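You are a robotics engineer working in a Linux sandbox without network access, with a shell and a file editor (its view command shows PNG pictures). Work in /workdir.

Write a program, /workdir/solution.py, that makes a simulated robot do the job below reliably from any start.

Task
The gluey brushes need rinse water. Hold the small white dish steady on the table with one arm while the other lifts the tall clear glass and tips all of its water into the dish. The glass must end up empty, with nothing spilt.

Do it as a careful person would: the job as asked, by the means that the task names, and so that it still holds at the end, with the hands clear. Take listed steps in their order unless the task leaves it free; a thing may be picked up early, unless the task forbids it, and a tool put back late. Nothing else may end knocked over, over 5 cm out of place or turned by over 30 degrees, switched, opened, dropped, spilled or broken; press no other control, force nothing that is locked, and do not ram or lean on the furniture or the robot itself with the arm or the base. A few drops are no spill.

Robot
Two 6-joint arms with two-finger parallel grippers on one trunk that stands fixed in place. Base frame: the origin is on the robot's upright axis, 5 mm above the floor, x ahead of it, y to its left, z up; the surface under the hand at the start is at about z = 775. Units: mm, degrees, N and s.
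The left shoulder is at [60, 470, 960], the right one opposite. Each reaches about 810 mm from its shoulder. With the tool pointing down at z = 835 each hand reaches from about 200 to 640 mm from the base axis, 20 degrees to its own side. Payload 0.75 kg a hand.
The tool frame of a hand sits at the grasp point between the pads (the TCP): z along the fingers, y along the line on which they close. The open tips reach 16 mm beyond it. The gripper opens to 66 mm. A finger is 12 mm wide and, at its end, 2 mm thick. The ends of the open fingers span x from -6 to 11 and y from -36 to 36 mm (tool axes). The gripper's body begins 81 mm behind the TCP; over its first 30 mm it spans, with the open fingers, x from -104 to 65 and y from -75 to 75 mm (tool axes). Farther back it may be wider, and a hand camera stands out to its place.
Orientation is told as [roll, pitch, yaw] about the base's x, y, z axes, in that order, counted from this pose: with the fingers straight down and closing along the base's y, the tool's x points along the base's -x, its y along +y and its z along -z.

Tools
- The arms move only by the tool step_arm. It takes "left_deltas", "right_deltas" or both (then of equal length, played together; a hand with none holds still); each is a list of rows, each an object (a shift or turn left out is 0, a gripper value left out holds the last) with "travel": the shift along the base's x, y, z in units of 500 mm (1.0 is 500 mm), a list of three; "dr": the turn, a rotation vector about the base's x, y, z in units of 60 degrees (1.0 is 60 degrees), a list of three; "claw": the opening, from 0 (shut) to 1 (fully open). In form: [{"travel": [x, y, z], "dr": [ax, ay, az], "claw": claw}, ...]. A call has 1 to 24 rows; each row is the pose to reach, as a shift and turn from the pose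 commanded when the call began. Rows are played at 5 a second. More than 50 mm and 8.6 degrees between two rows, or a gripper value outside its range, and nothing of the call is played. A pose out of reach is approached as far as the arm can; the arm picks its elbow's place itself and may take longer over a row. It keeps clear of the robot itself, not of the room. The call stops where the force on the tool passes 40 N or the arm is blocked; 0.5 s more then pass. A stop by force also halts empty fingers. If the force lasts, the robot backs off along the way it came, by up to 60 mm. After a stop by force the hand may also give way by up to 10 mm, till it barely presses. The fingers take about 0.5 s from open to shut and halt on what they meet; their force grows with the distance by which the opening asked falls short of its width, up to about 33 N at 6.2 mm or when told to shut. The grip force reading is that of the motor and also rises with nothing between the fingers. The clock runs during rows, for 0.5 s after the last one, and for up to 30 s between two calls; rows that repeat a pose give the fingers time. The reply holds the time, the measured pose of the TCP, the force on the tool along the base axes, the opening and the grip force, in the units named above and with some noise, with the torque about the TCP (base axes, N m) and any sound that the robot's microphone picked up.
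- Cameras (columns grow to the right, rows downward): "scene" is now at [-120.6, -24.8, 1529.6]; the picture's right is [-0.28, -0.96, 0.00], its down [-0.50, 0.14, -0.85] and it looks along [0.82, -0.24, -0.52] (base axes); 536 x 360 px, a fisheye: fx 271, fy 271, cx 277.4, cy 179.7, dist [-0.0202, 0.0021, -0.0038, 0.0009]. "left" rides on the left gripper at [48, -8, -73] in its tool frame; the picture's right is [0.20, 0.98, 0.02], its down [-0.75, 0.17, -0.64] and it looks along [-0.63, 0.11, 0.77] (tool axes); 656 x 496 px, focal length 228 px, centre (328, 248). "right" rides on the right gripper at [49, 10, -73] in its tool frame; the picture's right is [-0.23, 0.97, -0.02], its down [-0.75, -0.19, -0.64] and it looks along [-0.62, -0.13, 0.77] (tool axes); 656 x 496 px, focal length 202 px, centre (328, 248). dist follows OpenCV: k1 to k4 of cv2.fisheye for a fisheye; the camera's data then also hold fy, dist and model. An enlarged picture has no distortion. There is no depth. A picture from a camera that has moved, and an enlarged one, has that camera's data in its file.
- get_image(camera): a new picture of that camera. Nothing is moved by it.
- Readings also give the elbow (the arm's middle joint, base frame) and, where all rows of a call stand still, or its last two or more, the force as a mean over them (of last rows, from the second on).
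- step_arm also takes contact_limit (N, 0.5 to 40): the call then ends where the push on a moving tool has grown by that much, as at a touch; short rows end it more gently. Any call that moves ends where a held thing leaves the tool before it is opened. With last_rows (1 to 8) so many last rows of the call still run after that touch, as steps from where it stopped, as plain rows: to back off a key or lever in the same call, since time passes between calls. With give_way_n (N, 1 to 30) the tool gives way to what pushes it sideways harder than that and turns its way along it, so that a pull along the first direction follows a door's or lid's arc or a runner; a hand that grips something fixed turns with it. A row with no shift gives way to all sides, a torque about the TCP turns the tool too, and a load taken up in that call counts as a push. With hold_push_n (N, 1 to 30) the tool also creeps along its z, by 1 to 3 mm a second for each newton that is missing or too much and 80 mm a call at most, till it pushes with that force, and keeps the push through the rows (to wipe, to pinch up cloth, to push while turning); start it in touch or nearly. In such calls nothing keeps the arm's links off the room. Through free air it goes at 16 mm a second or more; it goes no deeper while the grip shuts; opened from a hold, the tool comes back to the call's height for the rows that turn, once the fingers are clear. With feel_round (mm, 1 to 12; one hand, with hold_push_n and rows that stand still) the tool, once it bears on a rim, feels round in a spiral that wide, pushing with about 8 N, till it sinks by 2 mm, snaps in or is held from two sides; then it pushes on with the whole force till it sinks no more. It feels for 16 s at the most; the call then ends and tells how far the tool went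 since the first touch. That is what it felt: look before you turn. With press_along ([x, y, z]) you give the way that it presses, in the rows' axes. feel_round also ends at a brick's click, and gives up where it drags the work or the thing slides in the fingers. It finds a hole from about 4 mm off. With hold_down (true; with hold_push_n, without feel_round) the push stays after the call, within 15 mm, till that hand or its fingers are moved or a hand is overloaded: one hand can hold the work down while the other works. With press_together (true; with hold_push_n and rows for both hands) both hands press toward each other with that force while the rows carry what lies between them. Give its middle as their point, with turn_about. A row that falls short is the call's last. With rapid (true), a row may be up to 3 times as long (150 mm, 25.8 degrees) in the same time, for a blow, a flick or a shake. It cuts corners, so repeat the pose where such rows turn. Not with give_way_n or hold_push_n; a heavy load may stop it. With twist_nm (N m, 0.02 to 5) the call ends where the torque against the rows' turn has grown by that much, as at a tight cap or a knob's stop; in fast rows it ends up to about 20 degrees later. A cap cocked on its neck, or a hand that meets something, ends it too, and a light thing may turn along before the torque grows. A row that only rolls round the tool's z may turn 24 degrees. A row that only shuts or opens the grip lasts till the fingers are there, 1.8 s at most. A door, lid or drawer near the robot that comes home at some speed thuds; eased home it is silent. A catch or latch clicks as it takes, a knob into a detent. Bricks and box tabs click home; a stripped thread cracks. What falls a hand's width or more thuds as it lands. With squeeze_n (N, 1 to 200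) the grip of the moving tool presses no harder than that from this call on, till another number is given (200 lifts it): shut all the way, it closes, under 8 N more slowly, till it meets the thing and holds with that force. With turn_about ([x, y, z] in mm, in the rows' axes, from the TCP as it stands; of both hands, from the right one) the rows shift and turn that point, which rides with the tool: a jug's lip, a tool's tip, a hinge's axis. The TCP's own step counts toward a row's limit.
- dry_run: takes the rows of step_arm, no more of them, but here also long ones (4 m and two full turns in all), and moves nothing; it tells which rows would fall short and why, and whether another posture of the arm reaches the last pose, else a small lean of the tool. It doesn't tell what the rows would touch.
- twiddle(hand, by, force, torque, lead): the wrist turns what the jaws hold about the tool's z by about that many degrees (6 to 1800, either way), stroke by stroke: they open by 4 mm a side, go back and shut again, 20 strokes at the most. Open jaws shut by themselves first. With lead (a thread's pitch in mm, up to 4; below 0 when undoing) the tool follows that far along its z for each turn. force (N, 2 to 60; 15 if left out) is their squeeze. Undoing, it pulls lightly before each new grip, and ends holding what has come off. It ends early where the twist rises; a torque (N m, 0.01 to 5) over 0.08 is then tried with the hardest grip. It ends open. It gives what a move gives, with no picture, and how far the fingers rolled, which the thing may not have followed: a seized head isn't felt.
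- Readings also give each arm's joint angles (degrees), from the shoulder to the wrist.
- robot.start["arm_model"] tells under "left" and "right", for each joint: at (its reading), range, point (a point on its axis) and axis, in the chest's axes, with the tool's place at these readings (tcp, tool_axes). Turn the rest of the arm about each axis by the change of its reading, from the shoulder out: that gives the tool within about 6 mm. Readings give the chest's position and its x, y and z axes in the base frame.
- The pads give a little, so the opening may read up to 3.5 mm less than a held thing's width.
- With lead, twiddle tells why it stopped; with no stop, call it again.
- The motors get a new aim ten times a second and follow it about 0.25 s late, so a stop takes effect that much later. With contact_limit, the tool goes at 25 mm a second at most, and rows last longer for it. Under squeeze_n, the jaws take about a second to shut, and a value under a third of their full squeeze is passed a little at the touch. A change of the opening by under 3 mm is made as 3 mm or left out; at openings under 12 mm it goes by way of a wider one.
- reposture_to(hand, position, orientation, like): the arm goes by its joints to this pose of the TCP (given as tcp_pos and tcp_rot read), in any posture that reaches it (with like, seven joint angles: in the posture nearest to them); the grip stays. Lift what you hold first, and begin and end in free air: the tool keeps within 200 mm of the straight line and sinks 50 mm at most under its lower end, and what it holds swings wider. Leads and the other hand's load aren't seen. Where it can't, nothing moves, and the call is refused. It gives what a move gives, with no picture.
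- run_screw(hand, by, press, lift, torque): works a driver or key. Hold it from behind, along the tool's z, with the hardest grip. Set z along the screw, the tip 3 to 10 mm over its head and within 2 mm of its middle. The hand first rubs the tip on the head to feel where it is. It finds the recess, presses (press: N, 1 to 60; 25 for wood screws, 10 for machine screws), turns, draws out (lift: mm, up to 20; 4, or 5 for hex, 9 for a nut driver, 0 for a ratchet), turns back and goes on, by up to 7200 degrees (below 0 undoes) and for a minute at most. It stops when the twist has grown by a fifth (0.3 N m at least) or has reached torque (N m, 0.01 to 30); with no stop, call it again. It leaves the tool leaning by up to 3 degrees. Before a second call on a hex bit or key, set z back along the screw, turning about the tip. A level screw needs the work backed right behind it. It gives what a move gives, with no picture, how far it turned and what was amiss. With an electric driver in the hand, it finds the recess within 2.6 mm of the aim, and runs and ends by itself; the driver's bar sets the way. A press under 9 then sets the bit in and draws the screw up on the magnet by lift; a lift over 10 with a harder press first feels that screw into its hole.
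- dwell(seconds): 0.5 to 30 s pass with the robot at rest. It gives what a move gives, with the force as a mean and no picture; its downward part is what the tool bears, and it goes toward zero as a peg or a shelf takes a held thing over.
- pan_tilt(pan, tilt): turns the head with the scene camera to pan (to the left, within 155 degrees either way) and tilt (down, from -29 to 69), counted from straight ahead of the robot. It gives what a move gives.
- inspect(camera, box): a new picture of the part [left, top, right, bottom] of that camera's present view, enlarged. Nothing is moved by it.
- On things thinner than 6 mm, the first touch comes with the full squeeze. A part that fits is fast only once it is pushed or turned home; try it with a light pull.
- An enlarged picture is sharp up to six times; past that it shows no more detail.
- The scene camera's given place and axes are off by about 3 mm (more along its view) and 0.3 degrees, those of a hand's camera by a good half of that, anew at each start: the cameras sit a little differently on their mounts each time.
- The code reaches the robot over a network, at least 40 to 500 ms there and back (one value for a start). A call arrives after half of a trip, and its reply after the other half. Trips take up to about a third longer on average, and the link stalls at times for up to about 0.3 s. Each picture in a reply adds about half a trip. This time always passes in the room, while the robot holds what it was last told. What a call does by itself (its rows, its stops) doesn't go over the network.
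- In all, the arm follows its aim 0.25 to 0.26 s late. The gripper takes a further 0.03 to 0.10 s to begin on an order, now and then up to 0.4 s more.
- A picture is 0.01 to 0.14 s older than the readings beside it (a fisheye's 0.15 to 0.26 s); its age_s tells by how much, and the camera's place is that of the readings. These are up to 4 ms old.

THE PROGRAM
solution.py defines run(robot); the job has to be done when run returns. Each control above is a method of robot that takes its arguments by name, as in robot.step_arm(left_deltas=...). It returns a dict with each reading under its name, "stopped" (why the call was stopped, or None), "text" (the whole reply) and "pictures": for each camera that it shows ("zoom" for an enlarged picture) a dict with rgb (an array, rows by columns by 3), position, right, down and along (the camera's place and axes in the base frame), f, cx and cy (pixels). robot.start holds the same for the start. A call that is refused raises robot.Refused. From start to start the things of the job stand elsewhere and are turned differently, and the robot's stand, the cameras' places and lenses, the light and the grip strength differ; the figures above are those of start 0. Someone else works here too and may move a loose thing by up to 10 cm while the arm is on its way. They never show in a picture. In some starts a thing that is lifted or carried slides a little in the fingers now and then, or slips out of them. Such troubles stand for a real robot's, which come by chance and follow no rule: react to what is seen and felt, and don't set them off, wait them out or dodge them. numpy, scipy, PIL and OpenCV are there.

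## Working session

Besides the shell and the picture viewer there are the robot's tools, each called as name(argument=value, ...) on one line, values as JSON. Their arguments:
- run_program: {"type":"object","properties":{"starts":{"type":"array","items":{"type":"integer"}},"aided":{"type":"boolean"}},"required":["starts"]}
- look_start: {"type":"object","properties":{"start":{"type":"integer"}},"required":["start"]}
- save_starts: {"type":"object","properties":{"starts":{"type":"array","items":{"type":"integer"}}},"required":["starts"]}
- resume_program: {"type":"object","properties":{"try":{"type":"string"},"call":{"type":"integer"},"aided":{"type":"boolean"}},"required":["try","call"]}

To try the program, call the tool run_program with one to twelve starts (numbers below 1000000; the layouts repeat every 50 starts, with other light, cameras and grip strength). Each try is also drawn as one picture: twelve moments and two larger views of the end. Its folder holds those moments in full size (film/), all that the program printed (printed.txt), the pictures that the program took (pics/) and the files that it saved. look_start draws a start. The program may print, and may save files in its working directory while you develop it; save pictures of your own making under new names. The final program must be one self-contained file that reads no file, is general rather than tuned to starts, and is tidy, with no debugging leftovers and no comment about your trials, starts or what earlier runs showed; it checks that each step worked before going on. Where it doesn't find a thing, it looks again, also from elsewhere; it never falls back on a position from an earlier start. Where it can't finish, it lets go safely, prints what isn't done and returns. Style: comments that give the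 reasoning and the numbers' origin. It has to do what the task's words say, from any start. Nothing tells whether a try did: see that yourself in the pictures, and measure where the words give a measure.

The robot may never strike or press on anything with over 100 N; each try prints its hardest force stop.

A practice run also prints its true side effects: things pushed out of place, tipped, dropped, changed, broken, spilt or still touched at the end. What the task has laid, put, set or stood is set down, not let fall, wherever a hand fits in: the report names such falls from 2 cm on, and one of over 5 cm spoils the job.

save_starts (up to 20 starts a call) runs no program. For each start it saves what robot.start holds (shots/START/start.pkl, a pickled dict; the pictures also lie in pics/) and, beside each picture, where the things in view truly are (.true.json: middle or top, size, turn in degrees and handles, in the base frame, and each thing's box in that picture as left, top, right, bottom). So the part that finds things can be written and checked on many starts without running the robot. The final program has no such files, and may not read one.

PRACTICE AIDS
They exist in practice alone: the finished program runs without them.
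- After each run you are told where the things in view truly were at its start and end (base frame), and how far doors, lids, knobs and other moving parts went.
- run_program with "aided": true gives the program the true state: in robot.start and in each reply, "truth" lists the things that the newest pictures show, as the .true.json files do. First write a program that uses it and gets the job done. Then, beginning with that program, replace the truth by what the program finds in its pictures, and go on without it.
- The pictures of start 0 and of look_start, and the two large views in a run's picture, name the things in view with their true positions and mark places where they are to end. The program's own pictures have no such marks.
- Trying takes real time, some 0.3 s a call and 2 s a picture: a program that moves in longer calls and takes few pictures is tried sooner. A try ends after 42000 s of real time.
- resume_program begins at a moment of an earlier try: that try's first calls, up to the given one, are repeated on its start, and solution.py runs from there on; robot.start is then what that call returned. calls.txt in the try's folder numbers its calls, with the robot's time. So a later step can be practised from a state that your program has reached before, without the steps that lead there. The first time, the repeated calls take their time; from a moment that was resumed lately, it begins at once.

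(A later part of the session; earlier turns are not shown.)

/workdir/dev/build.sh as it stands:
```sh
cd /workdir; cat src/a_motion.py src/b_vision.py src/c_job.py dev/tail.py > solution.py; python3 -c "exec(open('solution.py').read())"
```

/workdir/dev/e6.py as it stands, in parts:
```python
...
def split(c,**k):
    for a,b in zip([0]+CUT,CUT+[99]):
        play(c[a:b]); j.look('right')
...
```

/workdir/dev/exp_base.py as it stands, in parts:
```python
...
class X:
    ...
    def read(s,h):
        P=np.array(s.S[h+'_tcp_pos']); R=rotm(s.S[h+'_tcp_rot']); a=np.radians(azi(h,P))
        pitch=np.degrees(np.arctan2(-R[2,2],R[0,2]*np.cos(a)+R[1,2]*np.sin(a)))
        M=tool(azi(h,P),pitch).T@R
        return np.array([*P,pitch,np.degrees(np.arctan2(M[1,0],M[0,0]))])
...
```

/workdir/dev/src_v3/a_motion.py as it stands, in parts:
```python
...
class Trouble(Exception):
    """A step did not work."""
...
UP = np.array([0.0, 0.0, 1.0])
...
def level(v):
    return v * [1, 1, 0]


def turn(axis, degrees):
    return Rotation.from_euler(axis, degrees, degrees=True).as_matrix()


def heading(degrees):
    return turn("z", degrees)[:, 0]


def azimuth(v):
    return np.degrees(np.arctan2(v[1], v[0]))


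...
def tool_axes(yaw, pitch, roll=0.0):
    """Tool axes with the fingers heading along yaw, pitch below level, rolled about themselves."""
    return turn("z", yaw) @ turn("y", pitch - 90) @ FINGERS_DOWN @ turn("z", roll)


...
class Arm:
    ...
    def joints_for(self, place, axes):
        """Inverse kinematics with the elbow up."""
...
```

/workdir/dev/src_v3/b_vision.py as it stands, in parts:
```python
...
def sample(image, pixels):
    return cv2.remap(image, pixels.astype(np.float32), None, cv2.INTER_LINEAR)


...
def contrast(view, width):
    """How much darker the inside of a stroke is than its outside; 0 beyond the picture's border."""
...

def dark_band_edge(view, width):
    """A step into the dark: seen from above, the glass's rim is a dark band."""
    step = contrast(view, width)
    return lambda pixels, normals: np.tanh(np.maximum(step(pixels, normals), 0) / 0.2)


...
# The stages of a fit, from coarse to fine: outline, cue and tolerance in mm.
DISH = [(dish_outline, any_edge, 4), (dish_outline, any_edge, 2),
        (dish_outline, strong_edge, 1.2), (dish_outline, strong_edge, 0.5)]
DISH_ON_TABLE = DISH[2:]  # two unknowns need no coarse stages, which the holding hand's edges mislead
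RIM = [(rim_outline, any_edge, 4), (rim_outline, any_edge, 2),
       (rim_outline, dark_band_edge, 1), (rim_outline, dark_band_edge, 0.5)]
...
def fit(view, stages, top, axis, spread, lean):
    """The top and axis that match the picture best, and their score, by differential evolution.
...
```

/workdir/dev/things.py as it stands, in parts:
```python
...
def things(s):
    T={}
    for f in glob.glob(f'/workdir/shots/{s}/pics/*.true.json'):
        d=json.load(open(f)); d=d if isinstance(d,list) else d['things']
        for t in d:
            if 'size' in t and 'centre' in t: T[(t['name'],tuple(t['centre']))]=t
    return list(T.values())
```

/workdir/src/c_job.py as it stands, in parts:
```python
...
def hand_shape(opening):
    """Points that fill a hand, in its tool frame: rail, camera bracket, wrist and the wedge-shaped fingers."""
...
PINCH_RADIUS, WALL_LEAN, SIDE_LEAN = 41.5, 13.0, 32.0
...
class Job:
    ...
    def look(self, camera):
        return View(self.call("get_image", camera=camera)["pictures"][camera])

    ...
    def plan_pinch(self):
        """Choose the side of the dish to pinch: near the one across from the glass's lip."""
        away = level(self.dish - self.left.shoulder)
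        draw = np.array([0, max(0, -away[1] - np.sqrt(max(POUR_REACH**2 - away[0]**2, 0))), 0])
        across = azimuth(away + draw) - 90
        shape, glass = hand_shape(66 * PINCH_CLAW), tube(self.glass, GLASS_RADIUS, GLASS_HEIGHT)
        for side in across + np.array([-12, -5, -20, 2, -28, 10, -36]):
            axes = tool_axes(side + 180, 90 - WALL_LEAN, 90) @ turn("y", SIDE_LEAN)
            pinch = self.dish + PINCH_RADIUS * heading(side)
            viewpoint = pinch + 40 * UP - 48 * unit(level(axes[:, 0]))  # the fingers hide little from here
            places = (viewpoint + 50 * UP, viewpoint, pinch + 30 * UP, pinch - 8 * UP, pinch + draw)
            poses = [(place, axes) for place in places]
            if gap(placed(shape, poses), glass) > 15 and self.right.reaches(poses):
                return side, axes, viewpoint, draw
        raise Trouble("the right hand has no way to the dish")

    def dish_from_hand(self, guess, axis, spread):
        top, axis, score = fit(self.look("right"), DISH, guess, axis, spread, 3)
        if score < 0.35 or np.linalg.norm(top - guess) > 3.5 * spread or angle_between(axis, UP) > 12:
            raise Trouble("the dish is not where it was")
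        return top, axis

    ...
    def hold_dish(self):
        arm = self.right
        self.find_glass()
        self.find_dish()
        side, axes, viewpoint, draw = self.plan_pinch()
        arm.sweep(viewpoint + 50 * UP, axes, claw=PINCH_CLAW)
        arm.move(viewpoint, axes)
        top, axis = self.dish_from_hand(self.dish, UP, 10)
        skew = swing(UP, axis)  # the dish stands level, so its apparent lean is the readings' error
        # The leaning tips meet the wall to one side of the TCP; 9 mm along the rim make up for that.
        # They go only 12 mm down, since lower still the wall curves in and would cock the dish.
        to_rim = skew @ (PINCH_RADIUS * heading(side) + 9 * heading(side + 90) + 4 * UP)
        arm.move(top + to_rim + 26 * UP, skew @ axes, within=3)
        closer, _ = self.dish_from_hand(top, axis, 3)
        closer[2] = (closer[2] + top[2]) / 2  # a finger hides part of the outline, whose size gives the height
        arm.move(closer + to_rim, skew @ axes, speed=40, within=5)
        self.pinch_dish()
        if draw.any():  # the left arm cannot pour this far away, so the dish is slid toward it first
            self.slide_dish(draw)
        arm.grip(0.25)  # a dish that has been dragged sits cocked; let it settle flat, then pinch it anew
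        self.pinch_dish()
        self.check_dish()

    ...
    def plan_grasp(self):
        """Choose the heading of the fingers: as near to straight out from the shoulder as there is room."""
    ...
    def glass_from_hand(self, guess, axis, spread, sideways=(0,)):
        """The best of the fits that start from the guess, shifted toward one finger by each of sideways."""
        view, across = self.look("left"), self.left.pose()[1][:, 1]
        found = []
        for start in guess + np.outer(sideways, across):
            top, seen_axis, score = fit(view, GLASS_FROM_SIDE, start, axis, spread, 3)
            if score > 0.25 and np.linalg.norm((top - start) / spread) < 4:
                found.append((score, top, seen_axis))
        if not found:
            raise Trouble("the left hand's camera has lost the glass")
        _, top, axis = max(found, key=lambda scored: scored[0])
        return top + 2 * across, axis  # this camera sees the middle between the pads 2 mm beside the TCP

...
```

View /workdir/dev/m1.png

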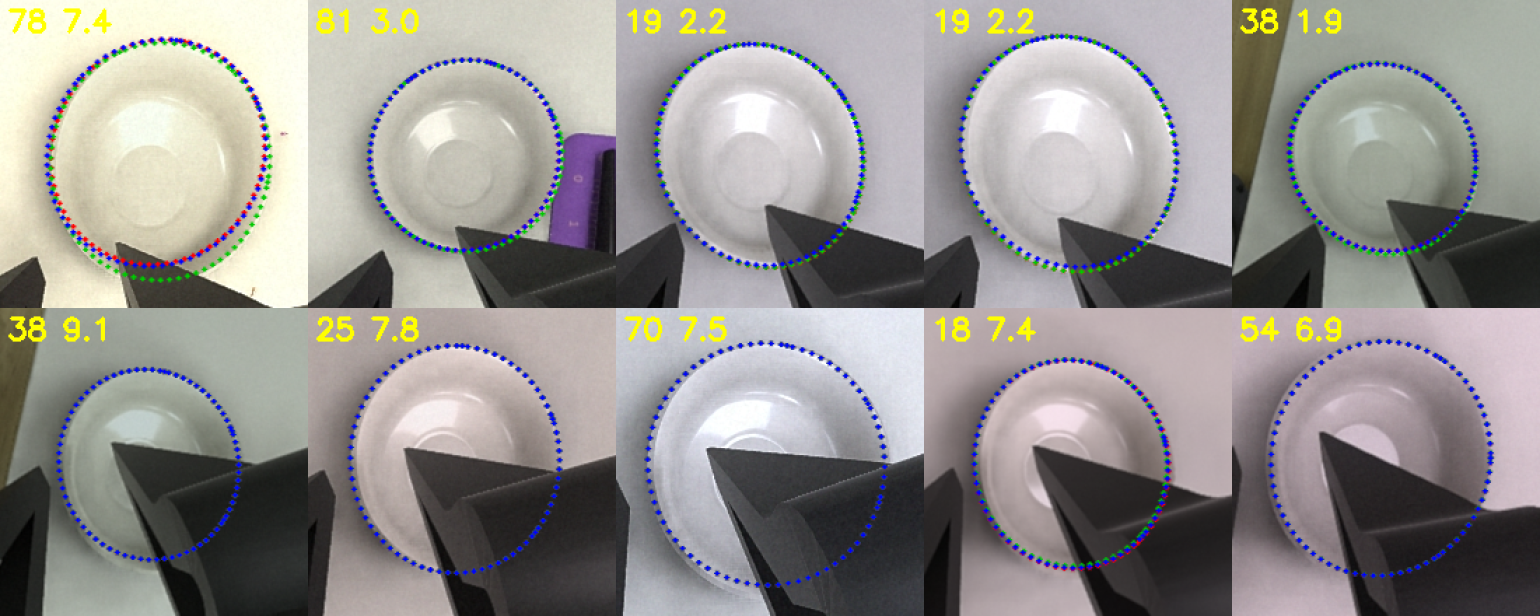

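```bash
cd /workdir && python3 - <<'E'
def edit(p,*pairs):
    s=open(p).read()
    for a,b in pairs:
        assert s.count(a)==1,a
        s=s.replace(a,b)
    open(p,'w').write(s)
edit('src/b_vision.py',
('''def dark_band_edge(''','''def crisp_edge(view, width):
    """A sudden step between light parts: from close by, the dish's shading and a finger are steps too."""
    fine, coarse = contrast(view, width), contrast(view, 2 * width)
    darkest = cv2.erode(view.grey, None, iterations=int(2 * width) + 1)
    light = np.float32(darkest > 0.45 * np.percentile(view.grey, 90))  # between black finger and white table

    def score(pixels, normals):
        sudden = 2 * np.abs(fine(pixels, normals)) - np.abs(coarse(pixels, normals))  # 0 on an even slope
        return np.tanh(np.maximum(sudden, 0) / 0.07) * sample(light, pixels)
    return score


def dark_band_edge('''),
('''DISH = [(dish_outline, any_edge, 4), (dish_outline, any_edge, 2),
        (dish_outline, strong_edge, 1.2), (dish_outline, strong_edge, 0.5)]
DISH_ON_TABLE = DISH[2:]  # two unknowns need no coarse stages, which the holding hand's edges mislead
''','''# A dish that is known to a few millimetres needs no coarse stages, which a hand's edges mislead.
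DISH_ON_TABLE = [(dish_outline, strong_edge, 1.2), (dish_outline, strong_edge, 0.5)]
DISH_AT_FINGERS = [(dish_outline, crisp_edge, 1), (dish_outline, crisp_edge, 0.5)]
DISH_FROM_HAND = [(dish_outline, any_edge, 4), (dish_outline, any_edge, 2)] + DISH_AT_FINGERS
'''))
edit('src/c_job.py',
('''    def dish_from_hand(self, guess, axis, spread):
        top, axis, score = fit(self.look("right"), DISH, guess, axis, spread, 3)
        if score < 0.35 or''','''    def dish_from_hand(self, stages, guess, axis, spread, lean):
        top, axis, score = fit(self.look("right"), stages, guess, axis, spread, lean)
        if score < 0.2 or'''),
("self.dish_from_hand(self.dish, UP, 10)","self.dish_from_hand(DISH_FROM_HAND, self.dish, UP, 10, 3)"),
("self.dish_from_hand(top, axis, 3)","self.dish_from_hand(DISH_AT_FINGERS, top, axis, 3, 0)"),
("if score > 0.25 and","if score > 0.2 and"))
E
cat dev/cover.py; ls shots | wc -l; ls shots | tr '\n' ' '
```

```text
import sys; sys.path.insert(0,'dev')
from things import things
exec(''.join(open('src/'+f).read() for f in('a_motion.py','b_vision.py','c_job.py')))
np.set_printoptions(precision=0,suppress=True)
class R:
    start={}
    def dry_run(s,**k): return {'text':''}
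rng=np.random.default_rng(1); bad=[]; n=0
for s in range(40):
    T={t['name']:np.array(t['centre']) for t in things(s)}
    for k in range(7):
        g,d=T['tall glass']+75*UP,T['small dish']+14.5*UP
        m=rng.uniform(50,100)*heading(rng.uniform(0,360))
        if k: g,d=(g+m,d) if k%2 else (g,d+m)
        if np.linalg.norm(level(g-d))<90 or g[0]<235 or d[0]<255: continue
        n+=1; j=Job(R()); j.glass,j.dish,j.table=g,d,g[2]-150
        j.left.command=j.left.joints_for(*j.left_rest); j.right.command=j.right.joints_for(*j.right_rest)
        try:
            side,axes,vp,draw=j.plan_pinch()[:4]; j.dish=d+draw
            j.right.pose=lambda:(j.dish+PINCH_RADIUS*heading(side),axes)
            if np.linalg.norm(level(g-j.dish))<85: raise Trouble('drawn into glass')
            j.plan_grasp()
        except Trouble as t: bad.append(f'{s}/{k} g{g[:2]} d{d[:2]} {str(t)[4:14]}')
print(len(bad),'of',n); print('\n'.join(bad))
for lean in (32,45,55,65):
    A=tool_axes(20,73,90)@turn('y',lean); P=hand_shape(26); print(lean,(P[P[:,2]<-30]@A.T)[:,2].min()+31,end='; ')
40
0 1 10 11 12 13 14 15 16 17 18 19 2 20 21 22 23 24 25 26 27 28 29 3 30 31 32 33 34 35 36 37 38 39 4 5 6 7 8 9 
```

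```bash
cd /workdir && cat > dev/cover.py <<'E'
import sys,pickle,glob; sys.path.insert(0,'dev')
from things import things
exec(''.join(open('src/'+f).read() for f in('a_motion.py','b_vision.py','c_job.py')))
np.set_printoptions(precision=0,suppress=True)
class R:
    start={k:v for k,v in pickle.load(open('shots/0/start.pkl','rb')).items() if k!='pictures'}
    class Refused(Exception): pass
    def dry_run(s,**k): return {'text':''}
rng=np.random.default_rng(1); bad=[]; n=[0,0,0]
for s in range(40):
    T={t['name']:np.array(t['centre']) for t in things(s)}
    for k in range(13):
        g,d=T['tall glass']+75*UP,T['small dish']+14.5*UP
        m=rng.uniform(50,100)*heading(rng.uniform(0,360))
        kind=0 if k==0 else 1 if k<10 else 2
        if k: g,d=(g+m,d) if kind==2 else (g,d+m)
        if np.linalg.norm(level(g-d))<100 or g[0]<235 or d[0]<265: continue
        n[kind]+=1; j=Job(R()); j.glass,j.dish,j.table=g,d,g[2]-150
        try:
            side,axes,vp,draw=j.plan_pinch()[:4]; j.dish=d+draw
            j.right.pose=lambda:(j.dish+PINCH_RADIUS*heading(side),axes)
            if np.linalg.norm(level(g-j.dish))<90: raise Trouble('drawn into glass')
            j.plan_grasp()
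        except Trouble as t: bad.append(f'{s}/{kind} g{g[:2]} d{d[:2]} dist {np.linalg.norm(level(g-d)):.0f} {str(t)[4:14]}')
print(len(bad),'of',n); print('\n'.join(bad))
print('real moves:')
for d in sorted(glob.glob('runs/0[2-9]*')):
    try: L=pickle.load(open(d+'/log.pkl','rb'))
    except Exception: continue
    P=[(np.array(e['T']['small dish']['centre'][:2]),np.array(e['T']['tall glass']['centre'][:2]),e['tag'].split('/')[-2:]) for e in L if len(e['T'])==2 and e['state']['right_opening']>20 and e['state']['left_opening']>65 and e['state']['time']<22]
    for a,b in zip(P,P[1:]):
        if np.linalg.norm(a[0]-b[0])>30: print(d[-2:],b[0],b[0]-a[0],'to glass',int(np.linalg.norm(a[0]-a[1])),int(np.linalg.norm(b[0]-b[1])),end=' ; ')
E
python3 dev/cover.py
```

```text
5 of [40, 340, 112]
19/1 g[261. 276.] d[468. 141.] dist 247 right hand
28/1 g[324. 248.] d[565.  84.] dist 292 right hand
28/1 g[324. 248.] d[570.  87.] dist 294 right hand
28/1 g[324. 248.] d[585.  75.] dist 313 right hand
28/1 g[324. 248.] d[546. 126.] dist 253 right hand
real moves:
12 [371. -61.] [ 14. -58.] to glass 122 146 ; Traceback (most recent call last):
  File "/workdir/dev/cover.py", line 30, in <module>
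    P=[(np.array(e['T']['small dish']['centre'][:2]),np.array(e['T']['tall glass']['centre'][:2]),e['tag'].split('/')[-2:]) for e in L if len(e['T'])==2 and e['state']['right_opening']>20 and e['state']['left_opening']>65 and e['state']['time']<22]
                                                                                                                                                             ~~~~~~~~~~^^^^^^^^^^^^^^^^^
KeyError: 'right_opening'
```

```bash
cd /workdir && sed -i "s/e\['state'\]\['right_opening'\]/e['state'].get('right_opening',0)/; s/e\['state'\]\['left_opening'\]/e['state'].get('left_opening',0)/" dev/cover.py && cat >> dev/cover.py <<'E'
print()
for lean in (32,40,45,50):
    A=tool_axes(20,90-WALL_LEAN,90)@turn('y',lean); P=hand_shape(26); print(lean,(P[P[:,2]<-70]@A.T)[:,2].min()+33,(P[P[:,2]<-10]@A.T)[:,2].min()+33)
    for d in ([468,141],[565,84],[546,126],[514,41],[459,107]):
        d=np.array([*d,804.]); side=azimuth(d-j.left.shoulder)-102; A=tool_axes(side+180,90-WALL_LEAN,90)@turn('y',lean)
        print('  ',d,j.right.joints_for(d+41.5*heading(side),A))
E
python3 dev/cover.py | tail -26
```

```text
real moves:
12 [371. -61.] [ 14. -58.] to glass 122 146 ; 16 [ 328. -334.] [-17. -74.] to glass 489 565 ; 25 [ 405. -141.] [-20.  56.] to glass 301 248 ; 25 [ 393. -109.] [-11.  29.] to glass 245 219 ; 10 [ 411. -139.] [-13.  60.] to glass 326 266 ; t3 [ 413. -181.] [ 38. -46.] to glass 211 242 ; t5 [ 389. -132.] [-39.  49.] to glass 280 228 ; 50 [ 319. -123.] [-54.  22.] to glass 269 261 ; 51 [467. -53.] [39. 73.] to glass 298 226 ; 54 [ 308. -205.] [ -8. -66.] to glass 238 295 ; 62 [315. -43.] [-42. -40.] to glass 122 178 ; 65 [400.  10.] [58. 14.] to glass 211 172 ; 67 [ 369. -174.] [ 14. -62.] to glass 210 270 ; 70 [ 368. -189.] [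 36. -55.] to glass 290 347 ; 74 [433. -42.] [ 3. 63.] to glass 405 342 ; 81 [480. -76.] [ 58. -12.] to glass 269 287 ; 84 [363. -70.] [45. 47.] to glass 251 189 ; 86 [462. 102.] [63. 52.] to glass 192 176 ; 
32 38.80436906561108 31.168426360581694
   [468. 141. 804.] [49. 75. 18. 31. 72. 91.]
   [565.  84. 804.] [39. 75. 18. 33. 78. 81.]
   [546. 126. 804.] [43. 75. 18. 33. 77. 82.]
   [514.  41. 804.] [40. 64. 40. 34. 65. 80.]
   [459. 107. 804.] [48. 67. 33. 32. 64. 89.]
40 21.134564641795556 21.134564641795556
   [468. 141. 804.] [47. 76. 18. 40. 72. 85.]
   [565.  84. 804.] [37. 76. 18. 42. 79. 77.]
   [546. 126. 804.] [41. 76. 18. 41. 78. 78.]
   [514.  41. 804.] [38. 66. 38. 43. 67. 74.]
   [459. 107. 804.] [46. 68. 34. 42. 64. 82.]
45 10.137501119369759 10.137501119369759
   [468. 141. 804.] [46. 77. 18. 46. 72. 82.]
   [565.  84. 804.] [36. 77. 18. 47. 81. 74.]
   [546. 126. 804.] [40. 77. 18. 47. 79. 75.]
   [514.  41. 804.] [37. 68. 37. 48. 69. 71.]
   [459. 107. 804.] [45. 70. 33. 48. 66. 78.]
50 -0.7232292755799037 -0.7232292755799037
   [468. 141. 804.] [45. 78. 18. 51. 73. 79.]
   [565.  84. 804.] [35. 78. 18. 52. 82. 72.]
   [546. 126. 804.] [39. 78. 18. 52. 81. 73.]
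   [514.  41. 804.] [36. 71. 34. 53. 72. 69.]
   [459. 107. 804.] [44. 72. 31. 53. 67. 74.]
```

```bash
cd /workdir && sed -i 's/\[-12, -5, -20, 2, -28, 10, -36\]/[-12, -5, -20, 2, -28, 10, -36, -45, -55]/' src/c_job.py && python3 dev/cover.py | head -4 | cut -c1-150; sh dev/build.sh
```

```text
5 of [40, 340, 112]
19/1 g[261. 276.] d[468. 141.] dist 247 right hand
28/1 g[324. 248.] d[565.  84.] dist 292 right hand
28/1 g[324. 248.] d[570.  87.] dist 294 right hand
```

run_program(starts=[78,87,88,89,52,53,55,60,68,75,79,119], aided=true)

```text
start 78: the program ran to its end; ended at 185 s after 141 calls; force stops 0; side effects: none; picture: runs/056_start78/film.png
truly, at the start (base frame, mm): tall glass middle [324.0, 248.0, 847.0], turned -83.0 degrees; small dish middle [514.0, 41.0, 787.0], turned 4.0 degrees; soft mop brush middle [574.0, -99.0, 780.0], turned -2.0 degrees; heart stamp middle [664.0, -37.0, 797.0], turned -147.0 degrees
truly, at the end (base frame, mm): tall glass middle [320.0, 249.0, 847.0], turned -88.0 degrees; small dish middle [512.0, 40.0, 787.0], turned 1.0 degrees; kitchen scale middle [608.0, 381.0, 781.0], turned -93.0 degrees; dial middle [676.0, 206.0, 820.0], turned to 0.0 degrees (shut 0.0, open 355.0); kitchen timer middle [676.0, 206.0, 790.0], turned -82.0 degrees
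truly, parts that move: kitchen scale tare button slides from 0 (shut) to 2 (open) mm: -0 at the start, -0 to -0 on the way, -0 at the end; dial turns from 0 (shut) to 355 (open) degrees: 0 at the start, 0 to 0 on the way, 0 at the end
Trying again: the dish is not where it was.
Trying again: the dish is not in the right hand.
Done: the glass stands empty, its water is in the dish.

start 87: the program ran to its end; ended at 132 s after 100 calls; force stops 0; side effects: none; picture: runs/056_start87/film.png
truly, at the start (base frame, mm): tall glass middle [393.0, 104.0, 863.0], turned 32.0 degrees; small dish middle [375.0, -192.0, 803.0], turned -45.0 degrees; soft mop brush middle [576.0, -195.0, 796.0], turned -5.0 degrees; ring stamp middle [631.0, -175.0, 813.0], turned -116.0 degrees; heart stamp middle [703.0, -219.0, 813.0], turned -84.0 degrees; jar lid middle [693.0, -65.0, 812.0], turned -34.0 degrees; pad lid middle [769.0, -325.0, 804.0], turned -77.0 degrees; mini stamp pad middle [769.0, -325.0, 799.0], turned -77.0 degrees; star stamp middle [778.0, -197.0, 813.0], turned -30.0 degrees; kitchen scale tare button middle [578.0, 242.0, 808.0], slid to -0.0 (shut 0.0, open 2.0)
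truly, at the end (base frame, mm): tall glass middle [399.0, 103.0, 863.0], turned 35.0 degrees; small dish middle [374.0, -186.0, 803.0], turned -41.0 degrees; kitchen scale middle [671.0, 284.0, 797.0], turned -99.0 degrees; soft mop brush middle [576.0, -195.0, 796.0], turned -5.0 degrees
truly, parts that move: kitchen scale tare button slides from 0 (shut) to 2 (open) mm: -0 at the start, -0 to -0 on the way, -0 at the end; dial turns from 0 (shut) to 355 (open) degrees: 0 at the start, 0 to 0 on the way, 0 at the end
Done: the glass stands empty, its water is in the dish.

start 88: the program ran to its end; ended at 120 s after 92 calls; force stops 0; side effects: none; picture: runs/056_start88/film.png
truly, at the start (base frame, mm): tall glass middle [527.0, -14.0, 857.0], turned -129.0 degrees; small dish middle [367.0, 23.0, 797.0], turned 68.0 degrees; soft mop brush middle [594.0, -226.0, 791.0], turned -10.0 degrees
truly, at the end (base frame, mm): tall glass middle [531.0, -15.0, 857.0], turned -126.0 degrees; small dish middle [366.0, 26.0, 797.0], turned 71.0 degrees; soft mop brush middle [594.0, -226.0, 791.0], turned -10.0 degrees; kitchen scale middle [682.0, 234.0, 791.0], turned -90.0 degrees
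truly, parts that move: kitchen scale tare button slides from 0 (shut) to 2 (open) mm: -0 at the start, -0 to -0 on the way, -0 at the end; dial turns from 0 (shut) to 355 (open) degrees: 0 at the start, 0 to 0 on the way, 0 at the end
Done: the glass stands empty, its water is in the dish.

start 89: the program ran to its end; ended at 152 s after 105 calls; force stops 0; side effects: none; picture: runs/056_start89/film.png
truly, at the start (base frame, mm): tall glass middle [375.0, 261.0, 852.0], turned 17.0 degrees; small dish middle [341.0, -31.0, 792.0], turned -30.0 degrees; kitchen scale middle [618.0, 307.0, 786.0], turned -83.0 degrees; soft mop brush middle [512.0, -160.0, 786.0], turned -168.0 degrees; heart stamp middle [598.0, -106.0, 802.0], turned -43.0 degrees; jar lid middle [616.0, -21.0, 801.0], turned -59.0 degrees; ring stamp middle [585.0, -213.0, 802.0], turned -89.0 degrees
truly, at the end (base frame, mm): tall glass middle [375.0, 259.0, 852.0], turned 15.0 degrees; small dish middle [344.0, -29.0, 792.0], turned -30.0 degrees; kitchen scale middle [618.0, 307.0, 786.0], turned -83.0 degrees; magenta flake jar middle [598.0, -479.0, 794.0], turned -90.0 degrees; kitchen scale tare button middle [539.0, 242.0, 797.0], slid to -0.0 (shut 0.0, open 2.0); soft mop brush middle [512.0, -160.0, 786.0], turned -168.0 degrees; large black card middle [613.0, -578.0, 780.0], its own corners [[494.0, -445.0, 780.0], [518.0, -730.0, 780.0], [733.0, -712.0, 781.0], [709.0, -427.0, 780.0]], 100% lying open; paper sheet middle [634.0, -548.0, 780.0], its own corners [[513.0, -419.0, 780.0], [540.0, -697.0, 780.0], [755.0, -676.0, 780.0], [727.0, -398.0, 780.0]], 100% lying open; ring stamp middle [585.0, -213.0, 802.0], turned -89.0 degrees; paper sheet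 middle [643.0, -548.0, 780.0], its own corners [[522.0, -420.0, 780.0], [549.0, -698.0, 780.0], [764.0, -677.0, 783.0], [736.0, -399.0, 780.0]], 100% lying open; jar lid middle [691.0, -450.0, 786.0], turned -130.0 degrees
truly, parts that move: kitchen scale tare button slides from 0 (shut) to 2 (open) mm: -0 at the start, -0 to -0 on the way, -0 at the end; dial turns from 0 (shut) to 355 (open) degrees: 0 at the start, 0 to 0 on the way, 0 at the end
Done: the glass stands empty, its water is in the dish.

start 52: the program ran to its end; ended at 139 s after 95 calls; force stops 0; side effects: none; picture: runs/056_start52/film.png
truly, at the start (base frame, mm): tall glass middle [394.0, 107.0, 857.0], turned 48.0 degrees; small dish middle [444.0, -87.0, 797.0], turned -167.0 degrees; soft mop brush middle [632.0, -247.0, 790.0], turned -165.0 degrees; heart stamp middle [684.0, -193.0, 807.0], turned -50.0 degrees
truly, at the end (base frame, mm): tall glass middle [394.0, 108.0, 857.0], turned 49.0 degrees; small dish middle [445.0, -87.0, 797.0], turned -168.0 degrees; kitchen scale middle [707.0, 234.0, 791.0], turned -99.0 degrees; soft mop brush middle [632.0, -247.0, 790.0], turned -165.0 degrees
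truly, parts that move: kitchen scale tare button slides from 0 (shut) to 2 (open) mm: -0 at the start, -0 to -0 on the way, -0 at the end; dial turns from 0 (shut) to 355 (open) degrees: 0 at the start, 0 to 0 on the way, 0 at the end
Done: the glass stands empty, its water is in the dish.

start 53: the program ran to its end; ended at 159 s after 117 calls; force stops 0; side effects: none; picture: runs/056_start53/film.png
truly, at the start (base frame, mm): tall glass middle [467.0, 55.0, 856.0], turned 107.0 degrees; small dish middle [375.0, -135.0, 796.0], turned 120.0 degrees; kitchen scale tare button middle [520.0, 208.0, 800.0], slid to -0.0 (shut 0.0, open 2.0)
truly, at the end (base frame, mm): tall glass middle [471.0, 52.0, 856.0], turned 106.0 degrees; small dish middle [376.0, -132.0, 796.0], turned 123.0 degrees; kitchen scale middle [602.0, 269.0, 790.0], turned -85.0 degrees; soft mop brush middle [550.0, -203.0, 789.0], turned -4.0 degrees; ring stamp middle [607.0, -275.0, 806.0], turned -94.0 degrees; magenta flake jar middle [650.0, -519.0, 798.0], turned -88.0 degrees
truly, parts that move: kitchen scale tare button slides from 0 (shut) to 2 (open) mm: -0 at the start, -0 to -0 on the way, -0 at the end; dial turns from 0 (shut) to 355 (open) degrees: 0 at the start, 0 to 0 on the way, 0 at the end
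Trying again: the left hand's camera has lost the glass.
Done: the glass stands empty, its water is in the dish.

start 55: the program ran to its end; ended at 185 s after 143 calls; force stops 0; side effects: none; picture: runs/056_start55/film.png
truly, at the start (base frame, mm): tall glass middle [383.0, 96.0, 861.0], turned -56.0 degrees; small dish middle [428.0, -181.0, 801.0], turned -155.0 degrees; soft mop brush middle [578.0, -313.0, 794.0], turned -4.0 degrees; kitchen scale tare button middle [546.0, 116.0, 805.0], slid to -0.0 (shut 0.0, open 2.0); jar lid middle [697.0, -181.0, 809.0], turned -70.0 degrees; ring stamp middle [670.0, -380.0, 810.0], turned -113.0 degrees; heart stamp middle [714.0, -336.0, 810.0], turned -62.0 degrees
truly, at the end (base frame, mm): tall glass middle [393.0, 95.0, 861.0], turned -54.0 degrees; small dish middle [429.0, -180.0, 801.0], turned -153.0 degrees; soft mop brush middle [578.0, -313.0, 794.0], turned -4.0 degrees; ring stamp middle [670.0, -380.0, 810.0], turned -113.0 degrees; kitchen scale middle [633.0, 169.0, 795.0], turned -91.0 degrees
truly, parts that move: kitchen scale tare button slides from 0 (shut) to 2 (open) mm: -0 at the start, -0 to -0 on the way, -0 at the end; dial turns from 0 (shut) to 355 (open) degrees: 0 at the start, 0 to 0 on the way, 0 at the end
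Trying again: the glass has slid in the fingers.
Done: the glass stands empty, its water is in the dish.

start 60: the program ran to its end; ended at 139 s after 108 calls; force stops 0; side effects: none; picture: runs/056_start60/film.png
truly, at the start (base frame, mm): tall glass middle [285.0, 96.0, 854.0], turned -72.0 degrees; small dish middle [424.0, -199.0, 794.0], turned 27.0 degrees; soft mop brush middle [521.0, -215.0, 787.0], turned -5.0 degrees; kitchen scale tare button middle [520.0, 180.0, 798.0], slid to -0.0 (shut 0.0, open 2.0); heart stamp middle [597.0, -159.0, 803.0], turned -66.0 degrees; ring stamp middle [635.0, -275.0, 803.0], turned -63.0 degrees; jar lid middle [636.0, -69.0, 802.0], turned -57.0 degrees
truly, at the end (base frame, mm): tall glass middle [278.0, 97.0, 854.0], turned -73.0 degrees; small dish middle [424.0, -198.0, 794.0], turned 29.0 degrees; kitchen scale middle [590.0, 255.0, 788.0], turned -76.0 degrees; soft mop brush middle [521.0, -215.0, 787.0], turned -5.0 degrees; ring stamp middle [635.0, -275.0, 803.0], turned -63.0 degrees; large black card middle [637.0, -629.0, 782.0], its own corners [[514.0, -499.0, 782.0], [546.0, -783.0, 781.0], [761.0, -759.0, 782.0], [729.0, -475.0, 782.0]], 100% lying open; paper sheet middle [657.0, -598.0, 781.0], its own corners [[532.0, -473.0, 781.0], [568.0, -751.0, 781.0], [782.0, -723.0, 781.0], [746.0, -446.0, 781.0]], 100% lying open
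truly, parts that move: kitchen scale tare button slides from 0 (shut) to 2 (open) mm: -0 at the start, -0 to -0 on the way, -0 at the end; dial turns from 0 (shut) to 355 (open) degrees: 0 at the start, 0 to 0 on the way, 0 at the end
Done: the glass stands empty, its water is in the dish.

start 68: the program ran to its end; ended at 137 s after 99 calls; force stops 0; side effects: none; picture: runs/056_start68/film.png
truly, at the start (base frame, mm): tall glass middle [397.0, 136.0, 864.0], turned -103.0 degrees; small dish middle [458.0, -267.0, 804.0], turned -87.0 degrees; soft mop brush middle [532.0, -289.0, 797.0], turned -168.0 degrees; ring stamp middle [603.0, -318.0, 814.0], turned -79.0 degrees; kitchen scale tare button middle [546.0, 75.0, 808.0], slid to -0.0 (shut 0.0, open 2.0); heart stamp middle [650.0, -217.0, 814.0], turned -92.0 degrees; jar lid middle [651.0, -148.0, 812.0], turned -42.0 degrees; star stamp middle [688.0, -281.0, 814.0], turned -47.0 degrees; kitchen scale middle [595.0, 165.0, 798.0], turned -61.0 degrees; dial middle [664.0, 40.0, 837.0], turned to 0.0 degrees (shut 0.0, open 355.0); pad lid middle [722.0, -421.0, 804.0], turned -78.0 degrees
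truly, at the end (base frame, mm): tall glass middle [401.0, 136.0, 864.0], turned -99.0 degrees; small dish middle [457.0, -261.0, 804.0], turned -87.0 degrees; soft mop brush middle [532.0, -289.0, 797.0], turned -169.0 degrees; ring stamp middle [603.0, -318.0, 814.0], turned -79.0 degrees; magenta flake jar middle [624.0, -606.0, 806.0], turned -89.0 degrees; kitchen scale middle [595.0, 165.0, 798.0], turned -61.0 degrees
truly, parts that move: kitchen scale tare button slides from 0 (shut) to 2 (open) mm: -0 at the start, -0 to -0 on the way, -0 at the end; dial turns from 0 (shut) to 355 (open) degrees: 0 at the start, 0 to 0 on the way, 0 at the end
Done: the glass stands empty, its water is in the dish.

start 75: the program ran to its end; ended at 176 s after 99 calls; force stops 0; side effects: none; picture: runs/056_start75/film.png
truly, at the start (base frame, mm): tall glass middle [450.0, 103.0, 854.0], turned -27.0 degrees; small dish middle [425.0, -197.0, 793.0], turned -33.0 degrees; kitchen scale tare button middle [535.0, 183.0, 798.0], slid to -0.0 (shut 0.0, open 2.0); soft mop brush middle [542.0, -181.0, 786.0], turned -7.0 degrees; heart stamp middle [598.0, -146.0, 803.0], turned -51.0 degrees; kitchen scale middle [592.0, 268.0, 788.0], turned -66.0 degrees; dial middle [666.0, 75.0, 827.0], turned to 0.0 degrees (shut 0.0, open 355.0)
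truly, at the end (base frame, mm): tall glass middle [452.0, 99.0, 854.0], turned -24.0 degrees; small dish middle [428.0, -194.0, 793.0], turned -32.0 degrees; kitchen scale middle [592.0, 268.0, 788.0], turned -66.0 degrees; magenta flake jar middle [628.0, -501.0, 795.0], turned -90.0 degrees; soft mop brush middle [542.0, -181.0, 786.0], turned -7.0 degrees; kitchen scale tare button middle [535.0, 183.0, 798.0], slid to -0.0 (shut 0.0, open 2.0); large black card middle [642.0, -599.0, 782.0], its own corners [[524.0, -465.0, 782.0], [545.0, -750.0, 781.0], [760.0, -734.0, 782.0], [739.0, -449.0, 782.0]], 100% lying open; paper sheet middle [663.0, -569.0, 781.0], its own corners [[543.0, -440.0, 781.0], [568.0, -718.0, 781.0], [783.0, -699.0, 781.0], [758.0, -420.0, 781.0]], 100% lying open; ring stamp middle [646.0, -232.0, 803.0], turned -106.0 degrees; paper sheet middle [672.0, -570.0, 781.0], its own corners [[552.0, -440.0, 781.0], [576.0, -719.0, 781.0], [791.0, -699.0, 784.0], [767.0, -421.0, 781.0]], 100% lying open
truly, parts that move: kitchen scale tare button slides from 0 (shut) to 2 (open) mm: -0 at the start, -0 to -0 on the way, -0 at the end; dial turns from 0 (shut) to 355 (open) degrees: 0 at the start, 0 to 0 on the way, 0 at the end
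Done: the glass stands empty, its water is in the dish.

start 79: the program ran to its end; ended at 163 s after 107 calls; force stops 0; side effects: none; picture: runs/056_start79/film.png
truly, at the start (base frame, mm): tall glass middle [393.0, 153.0, 860.0], turned -153.0 degrees; small dish middle [474.0, -250.0, 800.0], turned 108.0 degrees; soft mop brush middle [600.0, -262.0, 793.0], turned -175.0 degrees
truly, at the end (base frame, mm): tall glass middle [391.0, 152.0, 860.0], turned -156.0 degrees; small dish middle [439.0, -196.0, 800.0], turned 110.0 degrees; soft mop brush middle [600.0, -262.0, 793.0], turned -176.0 degrees; magenta flake jar middle [654.0, -588.0, 802.0], turned -96.0 degrees; ring stamp middle [681.0, -304.0, 809.0], turned -45.0 degrees
truly, parts that move: kitchen scale tare button slides from 0 (shut) to 2 (open) mm: -0 at the start, -0 to -0 on the way, -0 at the end; dial turns from 0 (shut) to 355 (open) degrees: 0 at the start, 0 to 0 on the way, 0 at the end
Trying again: the dish is not where it was.
Done: the glass stands empty, its water is in the dish.

start 119: the program ran to its end; ended at 124 s after 105 calls; force stops 0; side effects: none; picture: runs/056_start119/film.png
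truly, at the start (base frame, mm): tall glass middle [261.0, 276.0, 857.0], turned 132.0 degrees; small dish middle [406.0, 71.0, 797.0], turned -135.0 degrees; magenta flake jar middle [591.0, -494.0, 799.0], turned -90.0 degrees; large black card middle [606.0, -592.0, 785.0], its own corners [[487.0, -459.0, 785.0], [511.0, -744.0, 785.0], [726.0, -726.0, 785.0], [702.0, -441.0, 785.0]], 100% lying open; paper sheet middle [627.0, -562.0, 784.0], its own corners [[505.0, -434.0, 784.0], [533.0, -712.0, 784.0], [748.0, -690.0, 784.0], [720.0, -412.0, 784.0]], 100% lying open; paper sheet middle [636.0, -563.0, 785.0], its own corners [[514.0, -434.0, 785.0], [542.0, -712.0, 785.0], [757.0, -691.0, 788.0], [729.0, -413.0, 785.0]], 100% lying open; soft mop brush middle [504.0, -175.0, 791.0], turned -169.0 degrees; jar lid middle [684.0, -465.0, 791.0], turned -130.0 degrees; mini stamp pad middle [692.0, -311.0, 793.0], turned -79.0 degrees; ring stamp middle [572.0, -170.0, 807.0], turned -105.0 degrees
truly, at the end (base frame, mm): tall glass middle [263.0, 275.0, 857.0], turned 133.0 degrees; small dish middle [402.0, 74.0, 797.0], turned -130.0 degrees; kitchen scale middle [614.0, 286.0, 791.0], turned -68.0 degrees; magenta flake jar middle [591.0, -494.0, 799.0], turned -90.0 degrees; kitchen scale tare button middle [555.0, 203.0, 801.0], slid to -0.0 (shut 0.0, open 2.0); soft mop brush middle [504.0, -175.0, 791.0], turned -169.0 degrees; large black card middle [606.0, -592.0, 785.0], its own corners [[487.0, -459.0, 785.0], [511.0, -744.0, 785.0], [726.0, -726.0, 785.0], [702.0, -441.0, 785.0]], 100% lying open; paper sheet middle [627.0, -562.0, 784.0], its own corners [[505.0, -434.0, 784.0], [533.0, -712.0, 784.0], [748.0, -690.0, 784.0], [720.0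, -412.0, 784.0]], 100% lying open; paper sheet middle [636.0, -563.0, 785.0], its own corners [[514.0, -434.0, 785.0], [542.0, -712.0, 785.0], [757.0, -691.0, 788.0], [729.0, -413.0, 785.0]], 100% lying open; jar lid middle [684.0, -465.0, 791.0], turned -130.0 degrees; ring stamp middle [572.0, -170.0, 807.0], turned -105.0 degrees; dial middle [617.0, 125.0, 830.0], turned to 0.0 degrees (shut 0.0, open 355.0)
truly, parts that move: dial turns from 0 (shut) to 355 (open) degrees: 0 at the start, 0 to 0 on the way, 0 at the end; kitchen scale tare button slides from 0 (shut) to 2 (open) mm: -0 at the start, -0 to -0 on the way, -0 at the end
Done: the glass stands empty, its water is in the dish.
```

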